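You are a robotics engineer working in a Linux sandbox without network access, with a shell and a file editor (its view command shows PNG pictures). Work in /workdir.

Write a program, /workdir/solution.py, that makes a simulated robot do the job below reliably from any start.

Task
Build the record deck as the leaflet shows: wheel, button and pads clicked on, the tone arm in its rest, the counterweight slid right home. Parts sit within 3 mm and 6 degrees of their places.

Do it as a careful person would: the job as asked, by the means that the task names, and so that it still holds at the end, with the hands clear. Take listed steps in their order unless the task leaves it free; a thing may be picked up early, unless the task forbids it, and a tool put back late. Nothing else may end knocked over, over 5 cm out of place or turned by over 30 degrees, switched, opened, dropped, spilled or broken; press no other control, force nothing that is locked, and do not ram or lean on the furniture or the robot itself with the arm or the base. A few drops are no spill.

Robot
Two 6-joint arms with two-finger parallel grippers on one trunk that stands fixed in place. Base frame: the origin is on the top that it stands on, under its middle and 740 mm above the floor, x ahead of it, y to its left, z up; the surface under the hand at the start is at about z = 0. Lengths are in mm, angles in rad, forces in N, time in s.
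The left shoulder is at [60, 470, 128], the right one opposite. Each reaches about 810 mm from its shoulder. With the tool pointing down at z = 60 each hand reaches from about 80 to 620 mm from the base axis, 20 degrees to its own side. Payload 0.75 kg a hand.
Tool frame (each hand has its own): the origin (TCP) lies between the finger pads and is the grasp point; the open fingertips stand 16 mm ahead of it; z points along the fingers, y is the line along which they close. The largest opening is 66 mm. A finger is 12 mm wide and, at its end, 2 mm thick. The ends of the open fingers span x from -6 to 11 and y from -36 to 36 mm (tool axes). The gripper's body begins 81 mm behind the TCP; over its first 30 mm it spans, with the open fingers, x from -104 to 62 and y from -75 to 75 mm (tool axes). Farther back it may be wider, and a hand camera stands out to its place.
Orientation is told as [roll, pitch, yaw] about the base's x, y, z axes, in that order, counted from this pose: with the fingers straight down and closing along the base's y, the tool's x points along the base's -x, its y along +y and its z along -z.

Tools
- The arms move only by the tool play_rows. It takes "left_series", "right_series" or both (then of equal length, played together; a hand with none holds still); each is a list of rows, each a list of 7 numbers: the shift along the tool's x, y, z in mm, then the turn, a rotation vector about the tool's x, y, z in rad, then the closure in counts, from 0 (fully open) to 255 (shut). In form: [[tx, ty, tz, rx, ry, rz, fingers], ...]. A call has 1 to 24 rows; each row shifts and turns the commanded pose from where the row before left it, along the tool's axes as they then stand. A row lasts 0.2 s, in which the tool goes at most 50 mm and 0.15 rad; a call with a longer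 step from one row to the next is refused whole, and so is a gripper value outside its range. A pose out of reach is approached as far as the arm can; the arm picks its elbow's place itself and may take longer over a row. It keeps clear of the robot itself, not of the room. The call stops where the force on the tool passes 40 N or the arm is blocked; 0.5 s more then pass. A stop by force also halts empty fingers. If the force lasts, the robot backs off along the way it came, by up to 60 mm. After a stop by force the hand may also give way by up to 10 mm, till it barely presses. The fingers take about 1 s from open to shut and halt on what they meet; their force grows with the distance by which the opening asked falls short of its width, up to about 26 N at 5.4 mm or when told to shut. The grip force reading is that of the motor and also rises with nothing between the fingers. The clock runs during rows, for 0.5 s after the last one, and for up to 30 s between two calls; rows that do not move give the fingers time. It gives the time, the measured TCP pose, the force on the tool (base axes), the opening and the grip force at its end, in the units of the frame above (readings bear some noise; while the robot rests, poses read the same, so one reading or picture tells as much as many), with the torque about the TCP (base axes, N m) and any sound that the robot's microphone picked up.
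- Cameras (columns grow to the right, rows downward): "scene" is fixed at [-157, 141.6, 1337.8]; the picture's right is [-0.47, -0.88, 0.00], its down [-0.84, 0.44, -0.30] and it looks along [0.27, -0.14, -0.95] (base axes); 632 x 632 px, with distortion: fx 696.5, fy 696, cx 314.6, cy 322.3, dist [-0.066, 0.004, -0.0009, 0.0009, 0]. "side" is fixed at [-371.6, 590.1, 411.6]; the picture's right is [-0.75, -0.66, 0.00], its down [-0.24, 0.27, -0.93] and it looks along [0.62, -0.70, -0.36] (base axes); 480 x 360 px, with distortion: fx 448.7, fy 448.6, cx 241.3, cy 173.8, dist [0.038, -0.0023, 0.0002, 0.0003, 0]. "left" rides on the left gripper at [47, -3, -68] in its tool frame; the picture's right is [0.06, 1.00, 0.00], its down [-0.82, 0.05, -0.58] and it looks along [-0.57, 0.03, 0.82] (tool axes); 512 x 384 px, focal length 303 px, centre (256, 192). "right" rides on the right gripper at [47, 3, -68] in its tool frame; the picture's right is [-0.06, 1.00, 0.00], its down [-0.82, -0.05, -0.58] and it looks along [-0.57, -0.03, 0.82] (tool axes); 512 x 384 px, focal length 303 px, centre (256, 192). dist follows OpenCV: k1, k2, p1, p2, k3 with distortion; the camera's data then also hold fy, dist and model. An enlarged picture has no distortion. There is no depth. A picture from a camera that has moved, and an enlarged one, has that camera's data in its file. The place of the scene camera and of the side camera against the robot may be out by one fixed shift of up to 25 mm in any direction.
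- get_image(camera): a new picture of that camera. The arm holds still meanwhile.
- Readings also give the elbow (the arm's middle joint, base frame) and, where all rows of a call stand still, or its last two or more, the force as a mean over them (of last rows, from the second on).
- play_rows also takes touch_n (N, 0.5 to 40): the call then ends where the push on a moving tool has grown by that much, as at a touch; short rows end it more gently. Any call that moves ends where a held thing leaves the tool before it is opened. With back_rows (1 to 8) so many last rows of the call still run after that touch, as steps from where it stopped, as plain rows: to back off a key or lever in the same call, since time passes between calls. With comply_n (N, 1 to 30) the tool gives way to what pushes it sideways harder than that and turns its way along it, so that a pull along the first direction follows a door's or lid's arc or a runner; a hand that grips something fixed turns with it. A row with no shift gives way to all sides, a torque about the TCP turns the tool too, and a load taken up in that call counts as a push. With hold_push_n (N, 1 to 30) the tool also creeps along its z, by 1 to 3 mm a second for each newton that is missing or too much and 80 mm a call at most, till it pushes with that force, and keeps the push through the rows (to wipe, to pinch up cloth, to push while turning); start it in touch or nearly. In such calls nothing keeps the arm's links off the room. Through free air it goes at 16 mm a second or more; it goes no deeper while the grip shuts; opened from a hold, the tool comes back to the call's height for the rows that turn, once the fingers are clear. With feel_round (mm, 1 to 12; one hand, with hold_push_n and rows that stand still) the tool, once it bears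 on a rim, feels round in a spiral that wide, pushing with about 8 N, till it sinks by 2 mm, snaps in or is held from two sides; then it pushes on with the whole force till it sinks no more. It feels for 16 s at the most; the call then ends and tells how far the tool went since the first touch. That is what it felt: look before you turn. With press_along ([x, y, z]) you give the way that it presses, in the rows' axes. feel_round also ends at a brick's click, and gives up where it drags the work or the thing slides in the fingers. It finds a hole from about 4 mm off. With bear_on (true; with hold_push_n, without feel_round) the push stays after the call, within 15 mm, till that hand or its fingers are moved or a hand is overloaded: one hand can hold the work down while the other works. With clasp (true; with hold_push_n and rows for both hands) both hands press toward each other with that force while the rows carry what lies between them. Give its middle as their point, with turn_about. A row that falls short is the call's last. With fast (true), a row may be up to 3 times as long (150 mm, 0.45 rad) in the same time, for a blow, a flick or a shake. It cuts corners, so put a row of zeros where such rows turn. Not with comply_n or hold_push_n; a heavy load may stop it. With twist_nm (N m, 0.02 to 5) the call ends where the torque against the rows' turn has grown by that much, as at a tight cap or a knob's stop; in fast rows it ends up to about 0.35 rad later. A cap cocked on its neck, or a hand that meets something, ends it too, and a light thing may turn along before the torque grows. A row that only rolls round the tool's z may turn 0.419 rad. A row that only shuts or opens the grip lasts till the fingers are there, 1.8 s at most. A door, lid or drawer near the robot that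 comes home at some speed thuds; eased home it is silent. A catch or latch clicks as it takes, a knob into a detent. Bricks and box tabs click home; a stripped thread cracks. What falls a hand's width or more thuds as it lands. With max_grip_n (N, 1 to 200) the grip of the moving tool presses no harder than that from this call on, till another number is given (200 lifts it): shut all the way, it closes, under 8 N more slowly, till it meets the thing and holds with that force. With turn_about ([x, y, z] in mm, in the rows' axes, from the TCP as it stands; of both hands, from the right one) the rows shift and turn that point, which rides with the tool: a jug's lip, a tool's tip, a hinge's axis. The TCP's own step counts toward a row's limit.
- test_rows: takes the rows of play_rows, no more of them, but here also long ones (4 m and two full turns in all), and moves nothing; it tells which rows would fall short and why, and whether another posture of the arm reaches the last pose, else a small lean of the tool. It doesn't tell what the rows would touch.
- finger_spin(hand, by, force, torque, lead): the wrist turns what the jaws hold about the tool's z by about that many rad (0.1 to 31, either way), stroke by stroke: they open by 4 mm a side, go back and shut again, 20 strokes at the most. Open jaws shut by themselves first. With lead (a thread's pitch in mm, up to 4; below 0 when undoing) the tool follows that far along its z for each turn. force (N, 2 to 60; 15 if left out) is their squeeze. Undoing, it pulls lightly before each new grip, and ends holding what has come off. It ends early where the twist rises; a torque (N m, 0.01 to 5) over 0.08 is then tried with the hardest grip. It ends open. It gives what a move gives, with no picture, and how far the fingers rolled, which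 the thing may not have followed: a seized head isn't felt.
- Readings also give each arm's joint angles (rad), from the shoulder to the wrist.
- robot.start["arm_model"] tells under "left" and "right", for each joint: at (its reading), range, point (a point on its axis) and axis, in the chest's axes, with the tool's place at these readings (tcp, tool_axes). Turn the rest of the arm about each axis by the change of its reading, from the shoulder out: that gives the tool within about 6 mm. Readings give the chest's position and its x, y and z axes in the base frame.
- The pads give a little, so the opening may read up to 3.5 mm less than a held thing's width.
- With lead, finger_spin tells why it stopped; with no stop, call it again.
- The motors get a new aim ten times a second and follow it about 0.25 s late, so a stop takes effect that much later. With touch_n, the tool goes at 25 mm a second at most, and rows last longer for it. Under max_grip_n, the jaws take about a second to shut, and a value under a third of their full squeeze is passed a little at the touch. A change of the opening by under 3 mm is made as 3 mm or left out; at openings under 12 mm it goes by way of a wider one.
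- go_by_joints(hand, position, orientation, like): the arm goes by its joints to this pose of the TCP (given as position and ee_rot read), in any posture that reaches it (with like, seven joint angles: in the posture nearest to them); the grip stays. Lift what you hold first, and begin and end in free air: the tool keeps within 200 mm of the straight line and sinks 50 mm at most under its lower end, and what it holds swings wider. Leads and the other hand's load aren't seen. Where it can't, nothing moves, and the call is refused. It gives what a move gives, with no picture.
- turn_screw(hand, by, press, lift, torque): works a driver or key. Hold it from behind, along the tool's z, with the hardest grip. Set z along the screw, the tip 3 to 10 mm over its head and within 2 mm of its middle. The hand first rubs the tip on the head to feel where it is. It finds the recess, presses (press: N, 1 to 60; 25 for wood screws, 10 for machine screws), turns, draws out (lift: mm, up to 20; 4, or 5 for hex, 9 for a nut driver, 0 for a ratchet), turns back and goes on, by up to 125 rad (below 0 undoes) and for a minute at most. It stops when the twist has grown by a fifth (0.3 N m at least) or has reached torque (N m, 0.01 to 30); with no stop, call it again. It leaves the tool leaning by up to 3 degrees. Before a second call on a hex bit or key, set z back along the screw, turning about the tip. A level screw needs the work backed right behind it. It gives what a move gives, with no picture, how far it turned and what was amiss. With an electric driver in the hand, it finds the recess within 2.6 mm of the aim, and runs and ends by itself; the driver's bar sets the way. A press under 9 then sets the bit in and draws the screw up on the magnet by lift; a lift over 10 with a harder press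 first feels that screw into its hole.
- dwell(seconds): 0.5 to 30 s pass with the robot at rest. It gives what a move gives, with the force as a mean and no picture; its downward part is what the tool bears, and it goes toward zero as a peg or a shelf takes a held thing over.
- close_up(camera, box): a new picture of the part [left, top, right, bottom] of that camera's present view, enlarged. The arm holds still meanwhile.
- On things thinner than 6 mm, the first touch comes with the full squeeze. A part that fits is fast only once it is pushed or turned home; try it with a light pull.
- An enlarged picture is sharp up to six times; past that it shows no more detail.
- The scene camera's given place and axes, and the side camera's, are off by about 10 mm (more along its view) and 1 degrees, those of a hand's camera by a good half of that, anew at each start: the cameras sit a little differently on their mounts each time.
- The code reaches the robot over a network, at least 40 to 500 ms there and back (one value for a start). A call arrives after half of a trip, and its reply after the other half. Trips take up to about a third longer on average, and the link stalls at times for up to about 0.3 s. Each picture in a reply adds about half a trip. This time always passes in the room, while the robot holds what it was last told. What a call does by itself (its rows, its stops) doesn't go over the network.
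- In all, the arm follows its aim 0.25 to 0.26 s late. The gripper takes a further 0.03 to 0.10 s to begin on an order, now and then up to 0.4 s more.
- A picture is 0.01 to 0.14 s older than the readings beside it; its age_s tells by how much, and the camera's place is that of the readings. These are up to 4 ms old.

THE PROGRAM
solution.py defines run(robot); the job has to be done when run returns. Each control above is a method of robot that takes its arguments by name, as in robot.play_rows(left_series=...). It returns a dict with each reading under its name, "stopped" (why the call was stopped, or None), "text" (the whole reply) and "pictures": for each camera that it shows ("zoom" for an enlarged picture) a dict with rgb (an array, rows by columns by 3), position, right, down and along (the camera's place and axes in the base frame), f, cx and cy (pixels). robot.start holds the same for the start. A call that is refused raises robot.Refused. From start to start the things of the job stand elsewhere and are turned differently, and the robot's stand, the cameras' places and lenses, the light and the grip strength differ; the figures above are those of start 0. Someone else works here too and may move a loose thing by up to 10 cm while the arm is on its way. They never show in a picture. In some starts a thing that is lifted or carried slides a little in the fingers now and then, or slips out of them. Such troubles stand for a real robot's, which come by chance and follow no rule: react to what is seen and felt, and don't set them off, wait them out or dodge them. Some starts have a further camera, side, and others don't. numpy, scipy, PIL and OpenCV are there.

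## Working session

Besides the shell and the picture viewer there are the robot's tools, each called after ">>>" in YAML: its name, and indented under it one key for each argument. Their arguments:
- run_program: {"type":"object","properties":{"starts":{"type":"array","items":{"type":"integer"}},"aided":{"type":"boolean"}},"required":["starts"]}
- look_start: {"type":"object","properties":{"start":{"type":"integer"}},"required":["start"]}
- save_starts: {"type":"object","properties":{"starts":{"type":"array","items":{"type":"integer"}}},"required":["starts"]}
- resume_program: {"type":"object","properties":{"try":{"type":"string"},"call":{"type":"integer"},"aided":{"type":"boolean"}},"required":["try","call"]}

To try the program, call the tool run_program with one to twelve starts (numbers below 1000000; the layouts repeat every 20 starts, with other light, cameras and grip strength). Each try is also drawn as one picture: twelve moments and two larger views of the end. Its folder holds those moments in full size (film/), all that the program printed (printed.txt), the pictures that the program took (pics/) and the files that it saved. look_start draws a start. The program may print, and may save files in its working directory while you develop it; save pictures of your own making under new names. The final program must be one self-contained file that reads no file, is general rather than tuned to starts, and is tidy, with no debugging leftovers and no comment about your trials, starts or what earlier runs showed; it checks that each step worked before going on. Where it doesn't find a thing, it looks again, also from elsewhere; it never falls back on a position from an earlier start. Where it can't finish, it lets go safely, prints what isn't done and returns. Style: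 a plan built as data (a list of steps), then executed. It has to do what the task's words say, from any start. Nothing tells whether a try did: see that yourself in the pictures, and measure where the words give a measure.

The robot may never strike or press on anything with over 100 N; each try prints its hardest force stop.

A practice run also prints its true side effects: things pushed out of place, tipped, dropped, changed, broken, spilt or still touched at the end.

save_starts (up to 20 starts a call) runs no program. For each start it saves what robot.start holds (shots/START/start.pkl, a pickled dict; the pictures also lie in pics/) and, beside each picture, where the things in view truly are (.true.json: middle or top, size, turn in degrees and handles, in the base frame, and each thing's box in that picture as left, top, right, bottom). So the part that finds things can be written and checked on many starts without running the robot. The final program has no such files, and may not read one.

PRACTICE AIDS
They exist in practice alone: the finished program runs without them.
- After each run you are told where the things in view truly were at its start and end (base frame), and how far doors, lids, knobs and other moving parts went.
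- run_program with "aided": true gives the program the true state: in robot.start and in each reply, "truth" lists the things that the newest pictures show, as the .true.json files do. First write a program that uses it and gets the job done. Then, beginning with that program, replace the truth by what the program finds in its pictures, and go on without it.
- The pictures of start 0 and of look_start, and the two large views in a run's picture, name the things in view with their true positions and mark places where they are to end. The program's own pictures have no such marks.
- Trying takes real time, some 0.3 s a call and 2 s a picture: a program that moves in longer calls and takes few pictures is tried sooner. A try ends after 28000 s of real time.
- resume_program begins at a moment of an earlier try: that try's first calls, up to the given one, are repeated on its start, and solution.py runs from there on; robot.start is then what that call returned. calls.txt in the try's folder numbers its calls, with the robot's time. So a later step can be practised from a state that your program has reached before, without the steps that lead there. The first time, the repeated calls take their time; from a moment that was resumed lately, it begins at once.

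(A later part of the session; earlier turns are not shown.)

```bash
cd /workdir; cat src/70_grasps* src/75_plan* src/80_shop*
```

```text
# ---------------------------------------------------------------- how the parts can be held

FINGER_MIDDLE, PAD_MIDDLE, PAD_END = 3.7, 3.0, 14.8
LEANS = [sign * angle * DEG for angle in (0, 12, 24, 34, 42, 50, 60, 75, 90, 105, 120, 130, 138, 146, 160, 180)
         for sign in ((1, -1) if 0 < angle < 180 else (1,))]
ANY_TURN = [pose(rotation=turn(Z * k * 15 * DEG)) for k in range(24)]
HALF_TURNS = ANY_TURN[::12]
STEEPEST = 58 * DEG
HOVER = 55.0
CAMERA_PLACE = np.array([47.0, 0, -68])
ROOM_COST = {18: 0.0, 11: 0.2, 7: 0.6, 4: 1.6, 2: 4.5}

Grasp = collections.namedtuple("Grasp", "tool width cost")
Hold = collections.namedtuple("Hold", "cost part q opening short")
Carry = collections.namedtuple("Carry", "cost hand grasp take leave")


class Kind:
    """A kind of part.

    Its grips are (width, from z, to z[, place]) of the lines along which the pads may touch it, its crown is
    (opening, z) for fingertips that press it home, its rests are the tilts at which it lies on a level top,
    and its turns are those that leave it the same.
    """

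    def __init__(self, shape, grips, crown, rests, turns=ANY_TURN, two_ended=False):
        self.shape, self.grips, self.crown, self.turns, self.two_ended = shape, grips, crown, turns, two_ended
        self.rests = [self.resting(tilt * DEG) for tilt in rests]
        self.is_round = turns is ANY_TURN
        self.middle = (shape.corners.min(axis=0) + shape.corners.max(axis=0)) / 2 * (Z if self.is_round else 1)
        self.flip = pose(2 * self.middle, turn(Y * math.pi))

    def resting(self, tilt):
        T = pose(rotation=turn(Y * tilt))
        corners = apply(T, self.shape.corners)
        return shifted(T, -np.r_[corners[:, :2].mean(axis=0), corners[:, 2].min()])

    def aliases(self, T):
        """The poses that leave the part as it is at T; the first has its y axis level."""
        if self.is_round and abs(T[2, 2]) < 0.995:
            level = unit(np.cross(Z, T[:3, 2]))
            T = pose(T[:3, 3], np.c_[np.cross(level, T[:3, 2]), level, T[:3, 2]])
        ends = [T, T @ self.flip] if self.two_ended else [T]
        return [end @ spin for end in ends for spin in self.turns]

    def doubt(self, tool, width):
        """How badly, in mm, the hand's camera tells the sideways place of the part's end in a grasp."""
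        eye = apply(tool, CAMERA_PLACE)
        points, tangents = self.shape.outline(eye, 1.5)
        seen = ~fingers(width - 2).hides(apply(inv(tool), points), CAMERA_PLACE)
        pull = np.cross(tangents[seen], unit(points[seen] - eye))
        rows = np.c_[pull, np.cross(points[seen], pull)] / 0.25
        covariance = np.linalg.inv(rows.T @ rows + np.linalg.inv(spread(2, 3 * DEG)))
        return math.sqrt(covariance[0, 0] + covariance[1, 1])

    def grasps(self):
        """Poses of the tool in the part's frame, the firmest first."""
        found, leans = {}, LEANS if len(self.rests) > 1 or abs(self.rests[0][2, 2]) < 0.9 else LEANS[:5]
        for width, low, high, *place in self.grips:
            place = place[0] if place else np.eye(4)
            line = np.outer(np.arange(low + 0.25, high, 0.5), Z)
            skin = np.vstack([solid.skin(step)[0] for solid, step in zip(fingers(width + 1).solids, (2, 2, 4, 4))])
            for lean, bite, level in itertools.product(leans, (3.5, 6, 9, 14), np.linspace(low, high, 7)[1:-1]):
                tool = pose(level * Z, turn(Y * lean) @ TOOL_DOWN) @ pose((-PAD_MIDDLE, 0, bite - PAD_END))
                x, _, z = apply(inv(tool), line).T
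                held = 0.5 * ((abs(x - PAD_MIDDLE) < 5.5) & (z > -8) & (z < PAD_END - 1)).sum()
                tool = place @ tool
                key = (round(lean, 2), *np.round(tool[:3, 3] / 2.5), *np.round(tool[:3, 1]))
                if held >= 5 and key not in found and self.shape.depth(apply(tool, skin)).max() < 0:
                    found[key] = Grasp(tool, width, 36 / min(held, 18) + 2 / bite + 6 * self.doubt(tool, width))
        return sorted(found.values(), key=lambda grasp: grasp.cost)


KINDS = {
    "bearing": Kind(BEARING, [(24, 22, 31), (15.8, 1, 21)], (15, 31), (0, 80.5, 180)),
    "spindle": Kind(SPINDLE, [(7, 41, 71), (20, 31, 39)], (13, 39), (90,)),
    "wheel": Kind(WHEEL, [(23, 16, 29.5)], (8, 30), (0, 90, 180)),
    "button": Kind(BUTTON, [(26, 0, 15.5)], (8, 17), (0, 90, 180)),
    "platter": Kind(PLATTER, [(15, 0, 13.8, pose((27, 0, 0)) @ half) for half in HALF_TURNS], (22, 14), (0,), THIRDS),
    "pad": Kind(PAD, [(22, 0, 10.5)], (8, 12), (0, 90, 180)),
    "rest": Kind(REST, [(17, 56, 72)], (12, 72), (90,), HALF_TURNS),
    "pillar": Kind(PILLAR, [(18, 30, 60)], (12, 60), (95.4,)),
    "tone arm": Kind(TONE_ARM, [(22, 0, 18.5, half) for half in HALF_TURNS], (8, 20), (0,), [np.eye(4)]),
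    "weight": Kind(WEIGHT, [(22.8, 0, 12)], None, (0, 90), two_ended=True),
}


def strain(q):
    """A cost for working in a posture that is nearly stretched, nearly singular or near a joint's end."""
    elbow, wrist, room = q[2] / DEG, abs(q[4]) / DEG, joint_room(q) / DEG
    return max(0, 65 - elbow) ** 2 / 150 + max(0, 30 - wrist) / 8 + max(0, 14 - room) / 4


class Station:
    """Some poses of a part, at one of which it is to be taken or, given the way out, to be left.

    The hand may let go of it as far as leeway short of its place. Holds like the shunned ones cost more.
    """

    def __init__(self, poses, relief, way_out=None, leeway=0, shunned=()):
        self.poses, self.relief, self.way_out, self.leeway, self.shunned = np.array(poses), relief, way_out, leeway, shunned

    def offers(self, hands, grasps):
        """The carries that some hands can begin here in some grasps, the cheapest first."""
        holds = ((hand, grasp, self.hold(hand, grasp)) for grasp in grasps for hand in hands)
        return sorted((Carry(grasp.cost + hold.cost, hand, grasp, hold, None) for hand, grasp, hold in holds if hold),
                      key=lambda offer: offer.cost)

    def best_of(self, offers, limit=math.inf):
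        """The cheapest of some carries that can end here, under a limit, or None."""
        best = None
        for offer in offers:
            leave = offer.cost < limit and self.hold(offer.hand, offer.grasp, limit - offer.cost)
            if leave:
                limit = offer.cost + leave.cost
                best = offer._replace(cost=limit, leave=leave)
        return best

    def hold(self, hand, grasp, limit=math.inf):
        """The cheapest way, under a limit, for a hand to have the part here in this grasp, or None."""
        best, leans = None, np.arccos(np.clip(-self.poses[:, 2, :3] @ grasp.tool[:3, 2], -1, 1))
        for part, lean in zip(self.poses[leans < STEEPEST], leans[leans < STEEPEST]):
            best = self.hold_at(hand, grasp, part, (lean / (35 * DEG)) ** 2, best.cost if best else limit) or best
        return best

    def hold_at(self, hand, grasp, part, cost, limit):
        tool, way_out = part @ grasp.tool, self.way_out
        q = hand.posture(tool) if cost < limit else None
        if q is None:
            return None
        cost += strain(q) + 0.1 * abs(q[3]) + 0.05 * abs(q[5])
        cost += 3 * sum(abs(q - other).max() < 20 * DEG for other in self.shunned)
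        if way_out is not None:
            cost += max(0, 80 - steering(jacobian(hand.name, q), way_out)[1]) / 12
        if cost >= limit:
            return None
        back = -HOVER * tool[:3, 2]
        ends = [hand.posture(shifted(tool, way), q) for way in (back, 40 * (Z if way_out is None else way_out))]
        if any(end is None for end in ends) or self.relief.gap(link_points(hand.name, q), 18) < 10:
            return None
        cost += 0.3 * sum(strain(end) for end in ends)
        ways = [0.2 * back, 0.5 * back, back]
        if way_out is None:
            choices = [(grasp.width + extra, 0, price) for extra, price in ((18, 0), (12, 0.4), (8, 1.5))]
        else:
            choices = [(grasp.width + 9, short, 0.25 * short) for short in range(0, int(self.leeway) + 1, 2)]
            ways += [12 * way_out, 30 * way_out]
        best = None
        for opening, short, price in choices:
            if cost + price >= limit:
                break
            points = apply(tool, gripper_points(round(opening))) + (short * way_out if short else 0)
            room = self.relief.room(points, 1.5)
            room = room and min(room, self.relief.room(np.vstack([points + way for way in ways]), 1.5))
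            if room and cost + price + ROOM_COST[room] < limit:
                limit = cost + price + ROOM_COST[room]
                best = Hold(limit, part, q, opening, short)
        return best


def free_spots(relief, hand, radius, count=2):
    """Level places on the table or the boards with room for a part, the best for this hand first."""
    disc = np.array([r * turn(Z * a)[:, 0] for r in (0, 0.5, 1) for a in np.arange(16) * math.pi / 8])
    rated = []
    for x, y in itertools.product(range(110, 441, 15), range(-480, 481, 15)):
        spot = np.array([x, y, 0.0])
        reach = norm((spot - SHOULDER[hand.name])[:2])
        floor = relief.under(spot + radius * disc, 2)
        if 250 < reach < 480 and floor.max() < 12 and np.ptp(floor) < 2 and np.ptp(relief.under(spot + radius * disc, 7)) < 2:
            crowd = sum(np.minimum(relief.under(spot + r * disc, 18), 90).mean() for r in (60, 120))
            rated.append((crowd + abs(reach - 360) / 10 + max(0, abs(y) - 400) / 4, x, y, floor.max()))
    spots = []
    for _, *spot in sorted(rated):
        if len(spots) < count and all(norm(other - spot) > 90 for other in spots):
            spots.append(np.array(spot))
    return spots


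def stopovers(relief, hand, kind):
    """Poses in which a part could be set down."""
    radius = 6 + max(np.hypot(*apply(rest, kind.shape.corners)[:, :2].T).max() for rest in kind.rests)
    return [pose(spot, turn(Z * yaw)) @ rest for spot in free_spots(relief, hand, radius) for rest in kind.rests
            for yaw in (np.arange(12) * 30 * DEG if abs(rest[2, 2]) < 0.99 or not kind.is_round else [0])]


def next_carry(hands, kind, source, target):
    """The cheapest carry toward a target, or None, and whether it gets there; if not, it ends at a stopover.

    Where no stopover is known to lead on, any will do that sets the part free.
    """
    takes = source.offers(hands, kind.grasps)
    direct = target.best_of(takes)
    if not takes or (direct and direct.cost < 11):
        return direct, True
    best, limit, leaves = None, direct.cost - 2 if direct else math.inf, target.offers(hands, kind.grasps)
    stops = [kind.aliases(T) for hand in hands for T in stopovers(source.relief, hand, kind)]
    for poses in stops:
        onward = Station(poses, source.relief).best_of(leaves, limit - takes[0].cost)
        first = onward and Station(poses, source.relief, Z, 4).best_of(takes, limit - onward.cost)
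        if first:
            best, limit = first, first.cost + onward.cost
    if best is None and direct is None and stops:
        best = Station(np.concatenate(stops), source.relief, Z, 4).best_of(takes[:20])
    return best or direct, best is None
# ---------------------------------------------------------------- the leaflet's steps

# A part goes onto another, to a seat in that one's frame, by sliding a depth along the seat's z axis.
Step = collections.namedtuple("Step", "part onto seat depth clicks", defaults=[False])

PLAN = [
    Step("bearing", "plinth", pose((*BEARING_AT, -21.4)), 21.4),
    Step("spindle", "bearing", pose((0, 0, 0.5)), 30.5),
    Step("wheel", "plinth", pose((*WHEEL_AT, 3.2)), 10.8, clicks=True),
    Step("button", "plinth", pose((*BUTTON_AT, 3.2)), 10.8, clicks=True),
    Step("platter", "spindle", pose((0, 0, 39)), 34),
    Step("pad 1", "platter", THIRDS[0] @ pose((56, 0, 13.8)), 7.2, clicks=True),
    Step("pad 2", "platter", THIRDS[2] @ pose((56, 0, 13.8)), 7.2, clicks=True),
    Step("pad 3", "platter", THIRDS[1] @ pose((56, 0, 13.8)), 7.2, clicks=True),
    Step("rest", "plinth", pose((*REST_AT, -21.4)), 21.4),
    Step("pillar", "plinth", pose((*PILLAR_AT, -21.4)), 21.4),
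    Step("tone arm", "pillar", pose((0, 0, 60)), 12),
    Step("weight", "tone arm", pose((11, 0, 8), swing(Z, X)), 23),
]


def kind_of(name):
    return KINDS[name.rstrip(" 123")]
# ---------------------------------------------------------------- the robot at its bench

PARKED = {"left": pose((330, 560, 260), TOOL_DOWN), "right": pose((330, -560, 260), TOOL_DOWN)}
# By how much a piece of the deck may have tilted and turned since it was last seen.
PLAY = {"plinth": (1e-4, 0.6 * DEG), "platter": (1.2 * DEG, 2 * DEG), "tone arm": (1e-4, 0.6 * DEG)}


class Shop:
    """Both hands and what is known of the bench."""

    def __init__(self, robot):
        self.robot, self.bench = robot, Bench()
        self.hands = [Hand(robot, name) for name in SHOULDER]

    def park(self, hand, beside=()):
        if norm(hand.tool[:3, 3] - PARKED[hand.name][:3, 3]) > 40:
            hand.transit(hand.posture(PARKED[hand.name]), self.bench.relief(hand.load, beside=beside))

    def go(self, hand, T, near=None, beside=()):
        """Takes a hand to a pose, beside the other arm if that is given, or else with that one out of the way."""
        q = hand.posture(T, near)
        if q is None:
            raise Setback(f"the {hand.name} arm can't get there")
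        for other in self.hands:
            if other is not hand and not beside:
                self.park(other)
        hand.transit(q, self.bench.relief(hand.load, beside=beside))

    def calibrate(self):
        """Has each hand look at the plinth from several sides, and from more of them while its views disagree."""
        calibration, unsure = Calibration(self.hands, self.bench["plinth"].T), self.hands
        for farther in (0, 30, 60):
            for hand, ((x, y), yaw, lean, distance) in itertools.product(unsure, CALIBRATION_VIEWS):
                point = apply(self.bench["plinth"].T, (x, y if hand.name == "left" else -y, 0))
                with contextlib.suppress(Setback):
                    self.go(hand, hand.viewpoint(point, (yaw + farther / 3) * DEG, lean * DEG, distance + farther))
                    calibration.views.append((hand, hand.look()))
            unsure = calibration.work_out()
            if not unsure:
                for name in ("plinth", *FURNITURE):
                    self.bench.place(name, calibration.plinth @ inv(calibration.guess) @ self.bench[name].T)
                return
        raise Setback("the hands' cameras can't be calibrated")

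    def face(self, point, distance=190):
        """Takes the nearer hand, opened wide, to where its camera looks down on a point; gives that hand."""
        relief = self.bench.relief()
        for hand in sorted(self.hands, key=lambda hand: norm(point - SHOULDER[hand.name])):
            for lean, yaw, farther in itertools.product((-15, 5, 25, -35), (0, 40, -40, 90, -90), (0, 40)):
                T = hand.viewpoint(point, yaw * DEG, lean * DEG, distance + farther)
                q = hand.posture(T)
                if q is not None and strain(q) < 2 and hand.is_clear(q, q, relief, 18, 22):
                    hand.set_opening(FULL_OPENING)
                    self.go(hand, T)
                    return hand
        raise Setback("no hand can look there")

    def confirm(self, part, hand):
        """Measures a loose part from where the hand is; it has to be about where it was thought to be, either way round."""
        view, kind = hand.look(around(part.corners, 10)), kind_of(part.name)
        hidden, middle = hidden_by(self.bench.others(part)), part.corners.mean(axis=0)
        upright = abs(part.T[2, 2]) > 0.999
        slack = spread(3, (0.4 if upright else 3) * DEG, (1e-4 if upright and kind.is_round else 4 * DEG), rise=1.2)

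        def settled(T):
            starts = (T, slide(part.shape, [T], view, 10, 0.7, hidden))
            return max((fit(part.shape, start, [view], slack, 3, 0.6, hidden, middle) for start in starts),
                       key=lambda f: f.evidence)

        rated = [(10, settled(part.T))] + ([(0, settled(part.T @ kind.flip))] if kind.is_round else [])
        best = max(rated, key=lambda r: r[0] + r[1].evidence)[1]
        if best.support < 0.35:
            raise Setback("it isn't where it was")
        part.T = best.T

    def refit(self, thing, views, point, *ignored):
        """Measures anew where a piece of the deck is near a point, in one view after another; the deck shifts with it.

        The platter may have tipped toward that point.
        """
        hidden, T = hidden_by(self.bench.others(thing, *ignored)), thing.T
        tilt, yaw = PLAY.get(thing.name, (1e-4, 1e-4))
        about, starts = apply(inv(T), point), [T]
        if thing.name == "platter":
            axis, about = unit(np.cross(Z, about)), np.zeros(3)
            starts = [T @ pose(rotation=turn(axis * angle * DEG)) for angle in (0, -2.5, 2.5, 5)]
        for view in views:
            settled = functools.partial(fit, thing.shape, views=[view], slack=spread(1.5, tilt, yaw, rise=0.02),
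                                        step=0.8, hidden=hidden, about=apply(T, about))
            best = max((settled(start, reach=2) for start in starts), key=lambda f: f.evidence)
            if best.support < 0.4 and view is views[0]:
                turns = [T @ pose(rotation=turn(Z * k * yaw)) for k in range(-6, 7)]
                start = level_with(T, slide(thing.shape, turns, view, 15, 1, hidden), view)
                best = max(best, settled(start, reach=3), key=lambda f: f.evidence)
            if best.support < 0.2:
                raise Setback(f"the {thing.name} isn't where it was")
            T, starts, tilt, yaw = best.T, [best.T], min(tilt, 0.1 * DEG), min(yaw, 0.2 * DEG)
        self.bench.place("plinth", shifted(self.bench["plinth"].T, T[:3, 3] - thing.T[:3, 3]))
        self.bench.place(thing.name, T)
```

```bash
cd /workdir; cat src/85_work* src/90_run*
```

```text
# ---------------------------------------------------------------- putting one part in its place

PAD_POINT = np.array([PAD_MIDDLE, 0, 10.0])
SEARCH = [(0, 0), (0, 0), (0.9, 0), (-0.9, 0), (0, 0.9), (0, -0.9)]
GIVE = 12.0
PRESS_LEANS = np.array([0, 10, -10, 20, -20]) * DEG


def touching(point, rotation, opening):
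    """The tool's pose with this rotation at which the lowest end of its fingertips is at a point."""
    corners = finger_ends(opening).corners @ rotation.T
    return pose(point - corners[corners[:, 2] < corners[:, 2].min() + 0.6].mean(axis=0), rotation)


class Fitter:
    """Does one step of the plan."""

    def __init__(self, shop, step):
        self.shop, self.bench, self.hands = shop, shop.bench, shop.hands
        self.step, self.kind = step, kind_of(step.part)
        self.part, self.receiver = self.bench[step.part], self.bench[step.onto]
        self.is_on = self.clicked = False
        self.tips, self.tried, self.presses = step.onto == "platter", [], 0

    @property
    def seat(self):
        return self.receiver.T @ self.step.seat

    @property
    def mouth(self):
        """Where the part's end begins to slide onto its seat."""
        return self.seat @ pose(self.step.depth * Z)

    def target(self):
        way_out = self.seat[:3, 2]
        return Station([self.seat @ spin for spin in self.kind.turns], self.bench.relief(self.part), way_out,
                       min(10, self.step.depth - 6) if way_out[2] > 0.9 else 0)

    def fetch(self):
        """Takes the part in a grasp in which it can be seated; it may be set down and taken anew for that."""
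        for _ in range(5):
            target = self.target()
            source = Station(self.kind.aliases(self.part.T), target.relief, shunned=self.tried)
            carry, is_direct = next_carry(self.hands, self.kind, source, target)
            if carry is None:
                raise Setback("no hand can take it")
            hand = self.take(carry)
            if hand and is_direct:
                return hand
            if hand:
                self.set_down(hand, self.kind.aliases(carry.leave.part))
        raise Setback("it can't be turned the right way")

    def take(self, carry):
        """Gives the hand that has taken the part, or None if a close look shows that the grasp won't do."""
        hand, part = carry.hand, self.part
        part.T = carry.take.part
        self.tried.append(carry.take.q)
        hand.set_opening(carry.take.opening)
        self.shop.go(hand, part.T @ carry.grasp.tool @ pose(-HOVER * Z), carry.take.q)
        self.shop.confirm(part, hand)
        if (angle_between(part.T[:3, 2], carry.take.part[:3, 2]) > 20 * DEG
                or Station([part.T], self.bench.relief(part)).hold(hand, carry.grasp) is None):
            return None
        tool = part.T @ carry.grasp.tool
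        hand.move((tool @ pose(-16 * Z), 60), (tool, 30))
        hand.set_opening(0)
        if abs(hand.opening + 1.5 - carry.grasp.width) > 3:
            self.let_go(hand, carry.take.opening)
            raise Setback("the fingers didn't close on it")
        hand.load, hand.load_pose = part, inv(hand.tool) @ part.T
        hand.move((shifted(hand.tool, 18 * Z), 25), loose=hand.light_joints(Z))
        hand.move((shifted(hand.tool, 30 * Z), 60))
        self.inspect(hand, firm=False)
        self.tried.pop()
        return hand

    def inspect(self, hand, firm=True):
        """Measures how the part sits in the fingers, in which it may have slid or swung."""
        shape = pad_shape(hand.opening + 1.3) if self.part.shape is PAD else self.part.shape
        view = hand.look(around(apply(hand.held, shape.corners), 9))
        T, axes, pivot = view.tool @ hand.load_pose, np.kron(np.eye(2), view.tool[:3, :3]), apply(view.tool, PAD_POINT)
        slack = axes @ np.diag(np.r_[2, 0.8, 2, np.array([2, 4, 2]) * DEG] ** 2) @ axes.T

        def settled(start, looseness=1.0):
            return fit(shape, start, [view], slack * looseness ** 2, 3 * looseness, 0.5, about=pivot)

        def slid(angle):
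            swung = nudged(T, np.r_[0, 0, 0, across * angle * DEG], pivot)
            return slide(shape, [shifted(swung, depth * along + aside * np.cross(across, along))
                                 for depth in (0, -5, 5, 10) for aside in range(-9, 10, 3)], view, 1.8, 0.7)

        across = view.tool[:3, 1]
        along = unit(view.camera[:3, 2] - across * (across @ view.camera[:3, 2]))
        far = max((settled(slid(angle)) for angle in (0, 9, -9, 19, -19, 30, -30)), key=lambda f: f.evidence)
        rated = [(0, settled(far.T)), (11, settled(T))] + [(12.5, settled(T, 0.1))] * firm
        best = max(rated, key=lambda r: r[0] + r[1].evidence)[1]
        if best.support < 0.3:
            raise Setback("it isn't seen in the fingers")
        hand.load_pose = inv(view.tool) @ best.T
        return best

    def hold_for(self, hand, station):
        hold = len(station.poses) and station.hold(hand, Grasp(inv(hand.load_pose), hand.opening + 1.5, 0))
        if not hold:
            raise Setback("it can't be brought there as it is held")
        return hold

    def set_down(self, hand, poses):
        hold = self.hold_for(hand, Station(poses, self.bench.relief(self.part), Z, 4))
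        tool = shifted(hold.part @ inv(hand.load_pose), hold.short * Z)
        self.shop.go(hand, shifted(tool, 40 * Z), hold.q)
        hand.move((shifted(tool, 10 * Z), 60), (tool, 20))
        self.let_go(hand, hold.opening)
        self.part.T = hold.part
        self.shop.confirm(self.part, hand)

    def let_go(self, hand, opening):
        if hand.load:
            self.part.T = hand.held
        hand.set_opening(opening)
        hand.load = None
        hand.move((hand.tool @ pose(-12 * Z), 30), (hand.tool @ pose(-HOVER * Z), 80))

    def sight(self, hand, hold):
        """Looks past the load at the seat, and notes where the thing that has it stands."""
        mouth, R = self.mouth[:3, 3], (hold.part @ inv(hand.load_pose))[:3, :3]
        relief, body, outlook = self.bench.relief(self.part), hand.body(), hand.outlook()
        for ahead, aside in itertools.product((105, 130, 160), (30, -30, 45, -45, 60, -60, 80, -80)):
            T = pose(mouth - R @ (8, aside, ahead), R)
            if (hand.posture(T, hold.q) is not None and relief.gap(apply(T, body), 11) > 12
                    and outlook.shows(outlook.pixels(apply(inv(T), around(mouth, 7)))).all()):
                break
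        else:
            return
        self.shop.go(hand, T, hold.q)
        self.refit(hand, hand.look(), hand.look(around(mouth, 24)))

    def refit(self, hand, *views):
        for view in views if hand.load else ():
            view.cover(self.part.shape, view.tool @ hand.load_pose)
        self.shop.refit(self.receiver, views, self.mouth[:3, 3], hand.load)

    def insert(self, hand):
        """Slips the part onto its seat, slides it home as far as the fingers have room, and lets go.

        A pad is left loose on its pin, by which it turns the platter back to its place.
        """
        for offset in SEARCH:
            self.sight(hand, self.hold_for(hand, self.target()))
            hold = self.hold_for(hand, self.target())
            spin, axis = inv(self.seat) @ hold.part, self.seat[:3, 2]
            aim = pose((*offset, 0)) @ spin
            self.shop.go(hand, shifted(self.mouth @ aim @ inv(hand.load_pose), 22 * axis), hold.q)
            self.inspect(hand)
            hand.move((shifted(self.mouth @ aim @ inv(hand.load_pose), 6 * axis), 25))
            if self.slip_on(hand, aim):
                break
            hand.move((shifted(hand.tool, 20 * axis), 25))
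            self.inspect(hand)
        else:
            raise Setback("it doesn't slip onto its seat")
        self.is_on = True
        if self.tips:
            self.bench.place("platter", self.bench.home("platter"))
            hand.settle(hand.load_pose, self.seat)
        else:
            grip, force = pose(apply(inv(hand.load_pose), PAD_POINT)[2] * Z), 18 if axis[2] > 0.9 else 7
            end = self.seat @ pose((hold.short or -GIVE * self.step.clicks) * Z) @ spin
            hand.drive(hand.load_pose @ grip, end @ grip, force, not self.kind.is_round)
        self.let_go(hand, hold.opening)

    def slip_on(self, hand, aim):
        """Brings the part's end through the mouth, at a pose in its frame; tells whether it went in."""
        with_turn, goal = not self.kind.is_round, self.mouth @ aim
        hand.settle(hand.load_pose, goal, with_turn)
        for _ in range(3 + self.tips):
            depth = min(-3.5, hand.miss(hand.load_pose, goal)[2] - 3)
            hand.ease(*hand.correction(hand.load_pose, goal @ pose(depth * Z), with_turn), 9)
            if hand.miss(hand.load_pose, goal)[2] < -1.7 - self.tips:
                self.inspect(hand)
                if self.tips:
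                    self.refit(hand, hand.look())
                miss = hand.miss(hand.load_pose, self.mouth @ aim)
                if norm(miss[:2]) > 2.8 or goal[2, 3] - self.mouth[2, 3] > 4:
                    return False
                if miss[2] < -1.5 - self.tips / 2:
                    return True
        return False

    def standing_out(self, hand):
        """Looks how far the part stands out from its place; None if it isn't on its seat."""
        step, shape = self.step, self.part.shape
        view = hand.look(around(apply(self.seat, shape.corners), step.depth / 2 + 10))
        if step.onto in ("platter", "tone arm"):
            self.refit(hand, hand.look())
        home, axis, hidden = self.seat, self.seat[:3, 2], hidden_by(self.bench.others(self.part))
        slack = spread(0.5, 1.5 * DEG, 1e-4 if self.kind.is_round else 3 * DEG, axis, 2)
        T, support, *_ = max((fit(shape, shifted(home, out * axis), [view], slack, 1.5, 0.6, hidden)
                             for out in np.arange(0, step.depth, 2.5)), key=lambda f: f.evidence)
        miss = difference(inv(home) @ T, np.eye(4))
        if support < 0.25 or norm(miss[:2]) > 2 or norm(miss[3:]) > 4.5 * DEG:
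            return None
        self.part.T = shifted(home, miss[2] * axis)
        return miss[2]

    def touches(self, poses, grasps, relief, hands):
        """The cheapest way for one of some hands to bring its empty fingers into one of some grasps, or None."""
        return next(iter(Station(poses, relief, Z, shunned=self.tried).offers(hands, grasps)), None)

    def approach(self, touch, beside=()):
        """Brings a hand to 6 mm above a touch; gives the touched frame in the tool's."""
        if touch is None:
            raise Setback("no hand can press it")
        hand, tool = touch.hand, touch.take.part @ touch.grasp.tool
        self.tried.append(touch.take.q)
        hand.set_opening(touch.take.opening)
        self.shop.go(hand, tool @ pose(-HOVER * Z), touch.take.q, beside)
        hand.move((shifted(tool, 14 * Z), 80), (shifted(tool, 6 * Z), 40))
        self.tried.pop()
        return inv(touch.grasp.tool)

    @staticmethod
    def withdraw(hand):
        hand.move((shifted(hand.tool, 10 * Z), 40), (shifted(hand.tool, 10 * Z) @ pose(-45 * Z), 80))

    def crown_touch(self, hands, beside=()):
        opening, top = self.kind.crown
        grasps = [Grasp(touching((0, 0, 0), turn(Y * lean) @ TOOL_DOWN, opening), opening - 9, 3 * abs(lean))
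                  for lean in PRESS_LEANS]
        spins = HALF_TURNS if self.kind.turns is HALF_TURNS else ANY_TURN
        return self.touches([self.part.T @ pose(top * Z) @ spin for spin in spins], grasps,
                            self.bench.relief(self.part, beside=beside), hands)

    def press(self, out, touch, beside=()):
        """Presses on the part with two fingertips till it clicks or goes no farther; gives the hand."""
        rider, hand, crown = self.approach(touch, beside), touch.hand, touch.take.part
        hand.settle(rider, crown)
        hand.heard_click = False
        hand.drive(rider, crown @ pose(-(out + GIVE) * Z), 26)
        self.withdraw(hand)
        return hand

    def press_braced(self, out):
        """Presses a pad while the other hand holds down the platter's rim across from it; gives a hand that looks on."""
        level = self.bench.home("platter")
        across = heading(self.receiver.T @ self.step.seat) + math.pi
        rim = pose(level[:3, 3], turn(Z * across)) @ pose((82, 0, 13.3))
        grasps = [Grasp(touching((0, 0, 0), turn(Y * lean * DEG) @ turn(Z * spin * DEG) @ TOOL_DOWN, 2), -7,
                        abs(spin) / 90 + (28 - lean) / 6) for lean in (16, 28) for spin in range(-90, 91, 30)]
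        pairs = []
        for holder, presser in itertools.permutations(self.hands):
            brace = self.touches([rim], grasps, self.bench.relief(self.receiver), [holder])
            arm = brace and holder.as_things(brace.take.q)
            touch = brace and self.crown_touch([presser], arm)
            if touch:
                pairs.append((brace.cost + touch.cost, brace, touch, arm))
        _, brace, touch, arm = min(pairs, key=lambda pair: pair[0], default=(None,) * 4)
        rider = self.approach(brace)
        brace.hand.settle(rider, rim)
        brace.hand.heard_click = False
        brace.hand.drive(rider, rim, 5)
        brace.hand.stiffen(-14 * Z)
        self.shop.park(self.press(out, touch, arm), arm)
        brace.hand.drive(rider, rim, 5)
        self.withdraw(brace.hand)
        return self.shop.face(self.mouth[:3, 3])

    def pinch(self, middle, width, *pinched):
        """Closes the fingers along a frame's y axis, their tips at its origin, and opens them again; gives the hand."""
        grasps = [Grasp(pose(rotation=turn(Y * lean) @ TOOL_DOWN) @ pose((-FINGER_MIDDLE, 0, -PAD_END)), width, abs(lean))
                  for lean in PRESS_LEANS]
        touch = self.touches([middle @ half for half in HALF_TURNS], grasps, self.bench.relief(*pinched), self.hands)
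        rider, hand = self.approach(touch), touch.hand
        hand.settle(rider, touch.take.part)
        hand.move((touch.take.part @ inv(rider), 25))
        hand.set_opening(0)
        return hand

    def squeeze(self, out):
        """Pinches the weight and the tone arm's hub together, so that nothing pushes the deck; gives the hand."""
        width = min(FULL_OPENING - 9, 34 + 1.5 * out)
        middle = self.receiver.T @ pose((6 + max(out / 4, out + 17 - width / 2), 0, 13.3), turn(Z * math.pi / 2))
        hand = self.pinch(middle, width, self.part, self.receiver)
        hand.ease(np.zeros(6), hand.light_joints(Z))
        self.let_go(hand, width + 9)
        return hand

    def true_up(self):
        """Turns the platter back to its place by pinching this pad, while it is seen to be off."""
        for _ in range(4):
            yaw = turn_of(inv(self.bench.home("platter")) @ self.receiver.T)[2]
            if abs(yaw) < 1.5 * DEG:
                return
            stroke = float(np.clip(yaw, -12 * DEG, 12 * DEG))
            level = self.bench.home("platter") @ pose(rotation=turn(Z * (yaw - stroke)))
            width = 24 + 2 * abs(stroke) * norm(self.step.seat[:2, 3])
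            self.let_go(self.pinch(level @ self.step.seat @ pose(4 * Z), width, self.part), width + 9)
            self.bench.place("platter", level)
            hand = self.shop.face(self.mouth[:3, 3])
            self.refit(hand, hand.look())

    def is_home(self, out):
        """A part that should click has to be heard or pressed twice, and the weight has to be squeezed."""
        if self.step.clicks:
            return out < 2.2 and (self.clicked or self.presses > 1)
        if self.presses or self.step.part in self.bench.seated:
            return out < 2.2
        return out < 1 and self.kind.crown is not None

    def secure(self, hand):
        """Presses the part till it is home."""
        for is_last in (False, False, False, True):
            self.clicked |= any(either.heard_click for either in self.hands)
            out = self.standing_out(hand)
            if out is None:
                hand = self.shop.face(self.mouth[:3, 3], 150)
                out = self.standing_out(hand)
            if out is None:
                self.is_on = False
                raise Setback("it isn't on its seat")
            if self.is_home(out):
                self.part.T, self.bench.seated[self.step.part] = self.seat, self.step
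                return
            if is_last:
                raise Setback("it doesn't go home")
            if self.tips:
                hand = self.press_braced(out)
            else:
                hand = self.press(out, self.crown_touch(self.hands)) if self.kind.crown else self.squeeze(out)
            self.presses += 1

    def back_off(self):
        """Draws the hands back after a setback; gives the one that still has the part, or None."""
        keeper = None
        for hand in self.hands:
            hand.anchor()
            if hand.load:
                hand.set_opening(0)
                self.part.T = hand.held
            if hand.load and hand.opening < 3:
                fall = 0 if self.is_on else self.bench.relief(self.part).gap(self.part.corners, 0)
                hand.load, self.part.T = None, shifted(self.part.T, -fall * Z)
            if hand.load and not self.is_on:
                way = self.seat[:3, 2] if norm(hand.held[:3, 3] - self.mouth[:3, 3]) < 12 else Z
                hand.move((shifted(hand.tool, 20 * way), 20), loose=hand.light_joints(way))
                keeper = hand
            elif hand.load or self.bench.relief().gap(apply(hand.tool, hand.body()), 18) < 20:
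                self.let_go(hand, hand.opening + 10 * (hand.closure == 255 and hand.opening > 3))
        return keeper

    def put_aside(self, hand):
        """Sets the part down on a free spot, in a way in which it rests or else as it is held."""
        relief = self.bench.relief(self.part)
        try:
            self.set_down(hand, [A for T in stopovers(relief, hand, self.kind) for A in self.kind.aliases(T)])
        except Setback:
            if hand.load is None:
                raise
            attitudes = [spin @ pose(rotation=hand.held[:3, :3]) for spin in ANY_TURN]
            self.set_down(hand, [shifted(T, spot - apply(T, self.kind.middle) * (1, 1, 0) - apply(T, self.part.shape.corners)[:, 2].min() * Z)
                                 for spot in free_spots(relief, hand, 30) for T in attitudes])

    def recover(self, persist):
        """Gets ready for a new attempt, with the part as it is if asked to persist; gives the hand to go on with."""
        hand = self.back_off()
        if hand:
            with contextlib.suppress(Setback):
                self.inspect(hand)
                if persist:
                    return hand
            return self.put_aside(hand)
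        if not self.is_on:
            Survey(self.shop).locate(self.part)
            miss = difference(inv(self.seat) @ self.kind.aliases(self.part.T)[0], np.eye(4))
            self.is_on = persist and norm(miss[:2]) < 2.5 and -4 < miss[2] < self.step.depth
        return self.shop.face(self.mouth[:3, 3]) if self.is_on else None

    def attempt(self, work, attempts=7):
        """Does some work, which is given a hand, anew after each setback."""
        for count in range(attempts):
            try:
                return work(self.recover(persist=count % 2 == 1) if count else None)
            except (Setback, self.shop.robot.Refused) as why:
                print(f"{self.step.part}: {why}")
        with contextlib.suppress(Setback):
            hand = self.back_off()
            if hand:
                self.put_aside(hand)
        raise Setback(f"the {self.step.part} can't be put in its place")

    def fit_part(self, hand):
        if not self.is_on:
            self.bench.seated.pop(self.step.part, None)
            hand = hand or self.fetch()
            self.clicked, self.presses = False, 0
            for either in self.hands:
                either.heard_click = False
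            self.insert(hand)
        self.secure(hand)

    def review(self, hand):
        """Looks once more whether the part is in its place, and puts that right if it isn't."""
        self.fit_part(hand or (self.shop.face(self.mouth[:3, 3]) if self.is_on else None))
        if self.tips:
            self.true_up()
# ---------------------------------------------------------------- the job

# These carry other parts, which hide them and show whether they are in place.
CARRIERS = ("bearing", "spindle", "pillar")


def run(robot):
    shop = Shop(robot)
    try:
        survey = Survey(shop)
        survey.overview()
        shop.calibrate()
        survey.take_stock()
        fitters = [Fitter(shop, step) for step in PLAN]
        for fitter in fitters:
            fitter.attempt(fitter.fit_part)
        for fitter in fitters:
            if fitter.step.part not in CARRIERS:
                fitter.attempt(fitter.review)
        print("The deck is built.")
    except (Setback, robot.Refused) as why:
        undone = [step.part for step in PLAN if step.part not in shop.bench.seated]
        print(f"Stopped, as {why}. Not in place: {', '.join(undone) or 'nothing that is known'}.")
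    for hand in shop.hands:
        with contextlib.suppress(Setback, robot.Refused):
            shop.park(hand)
```

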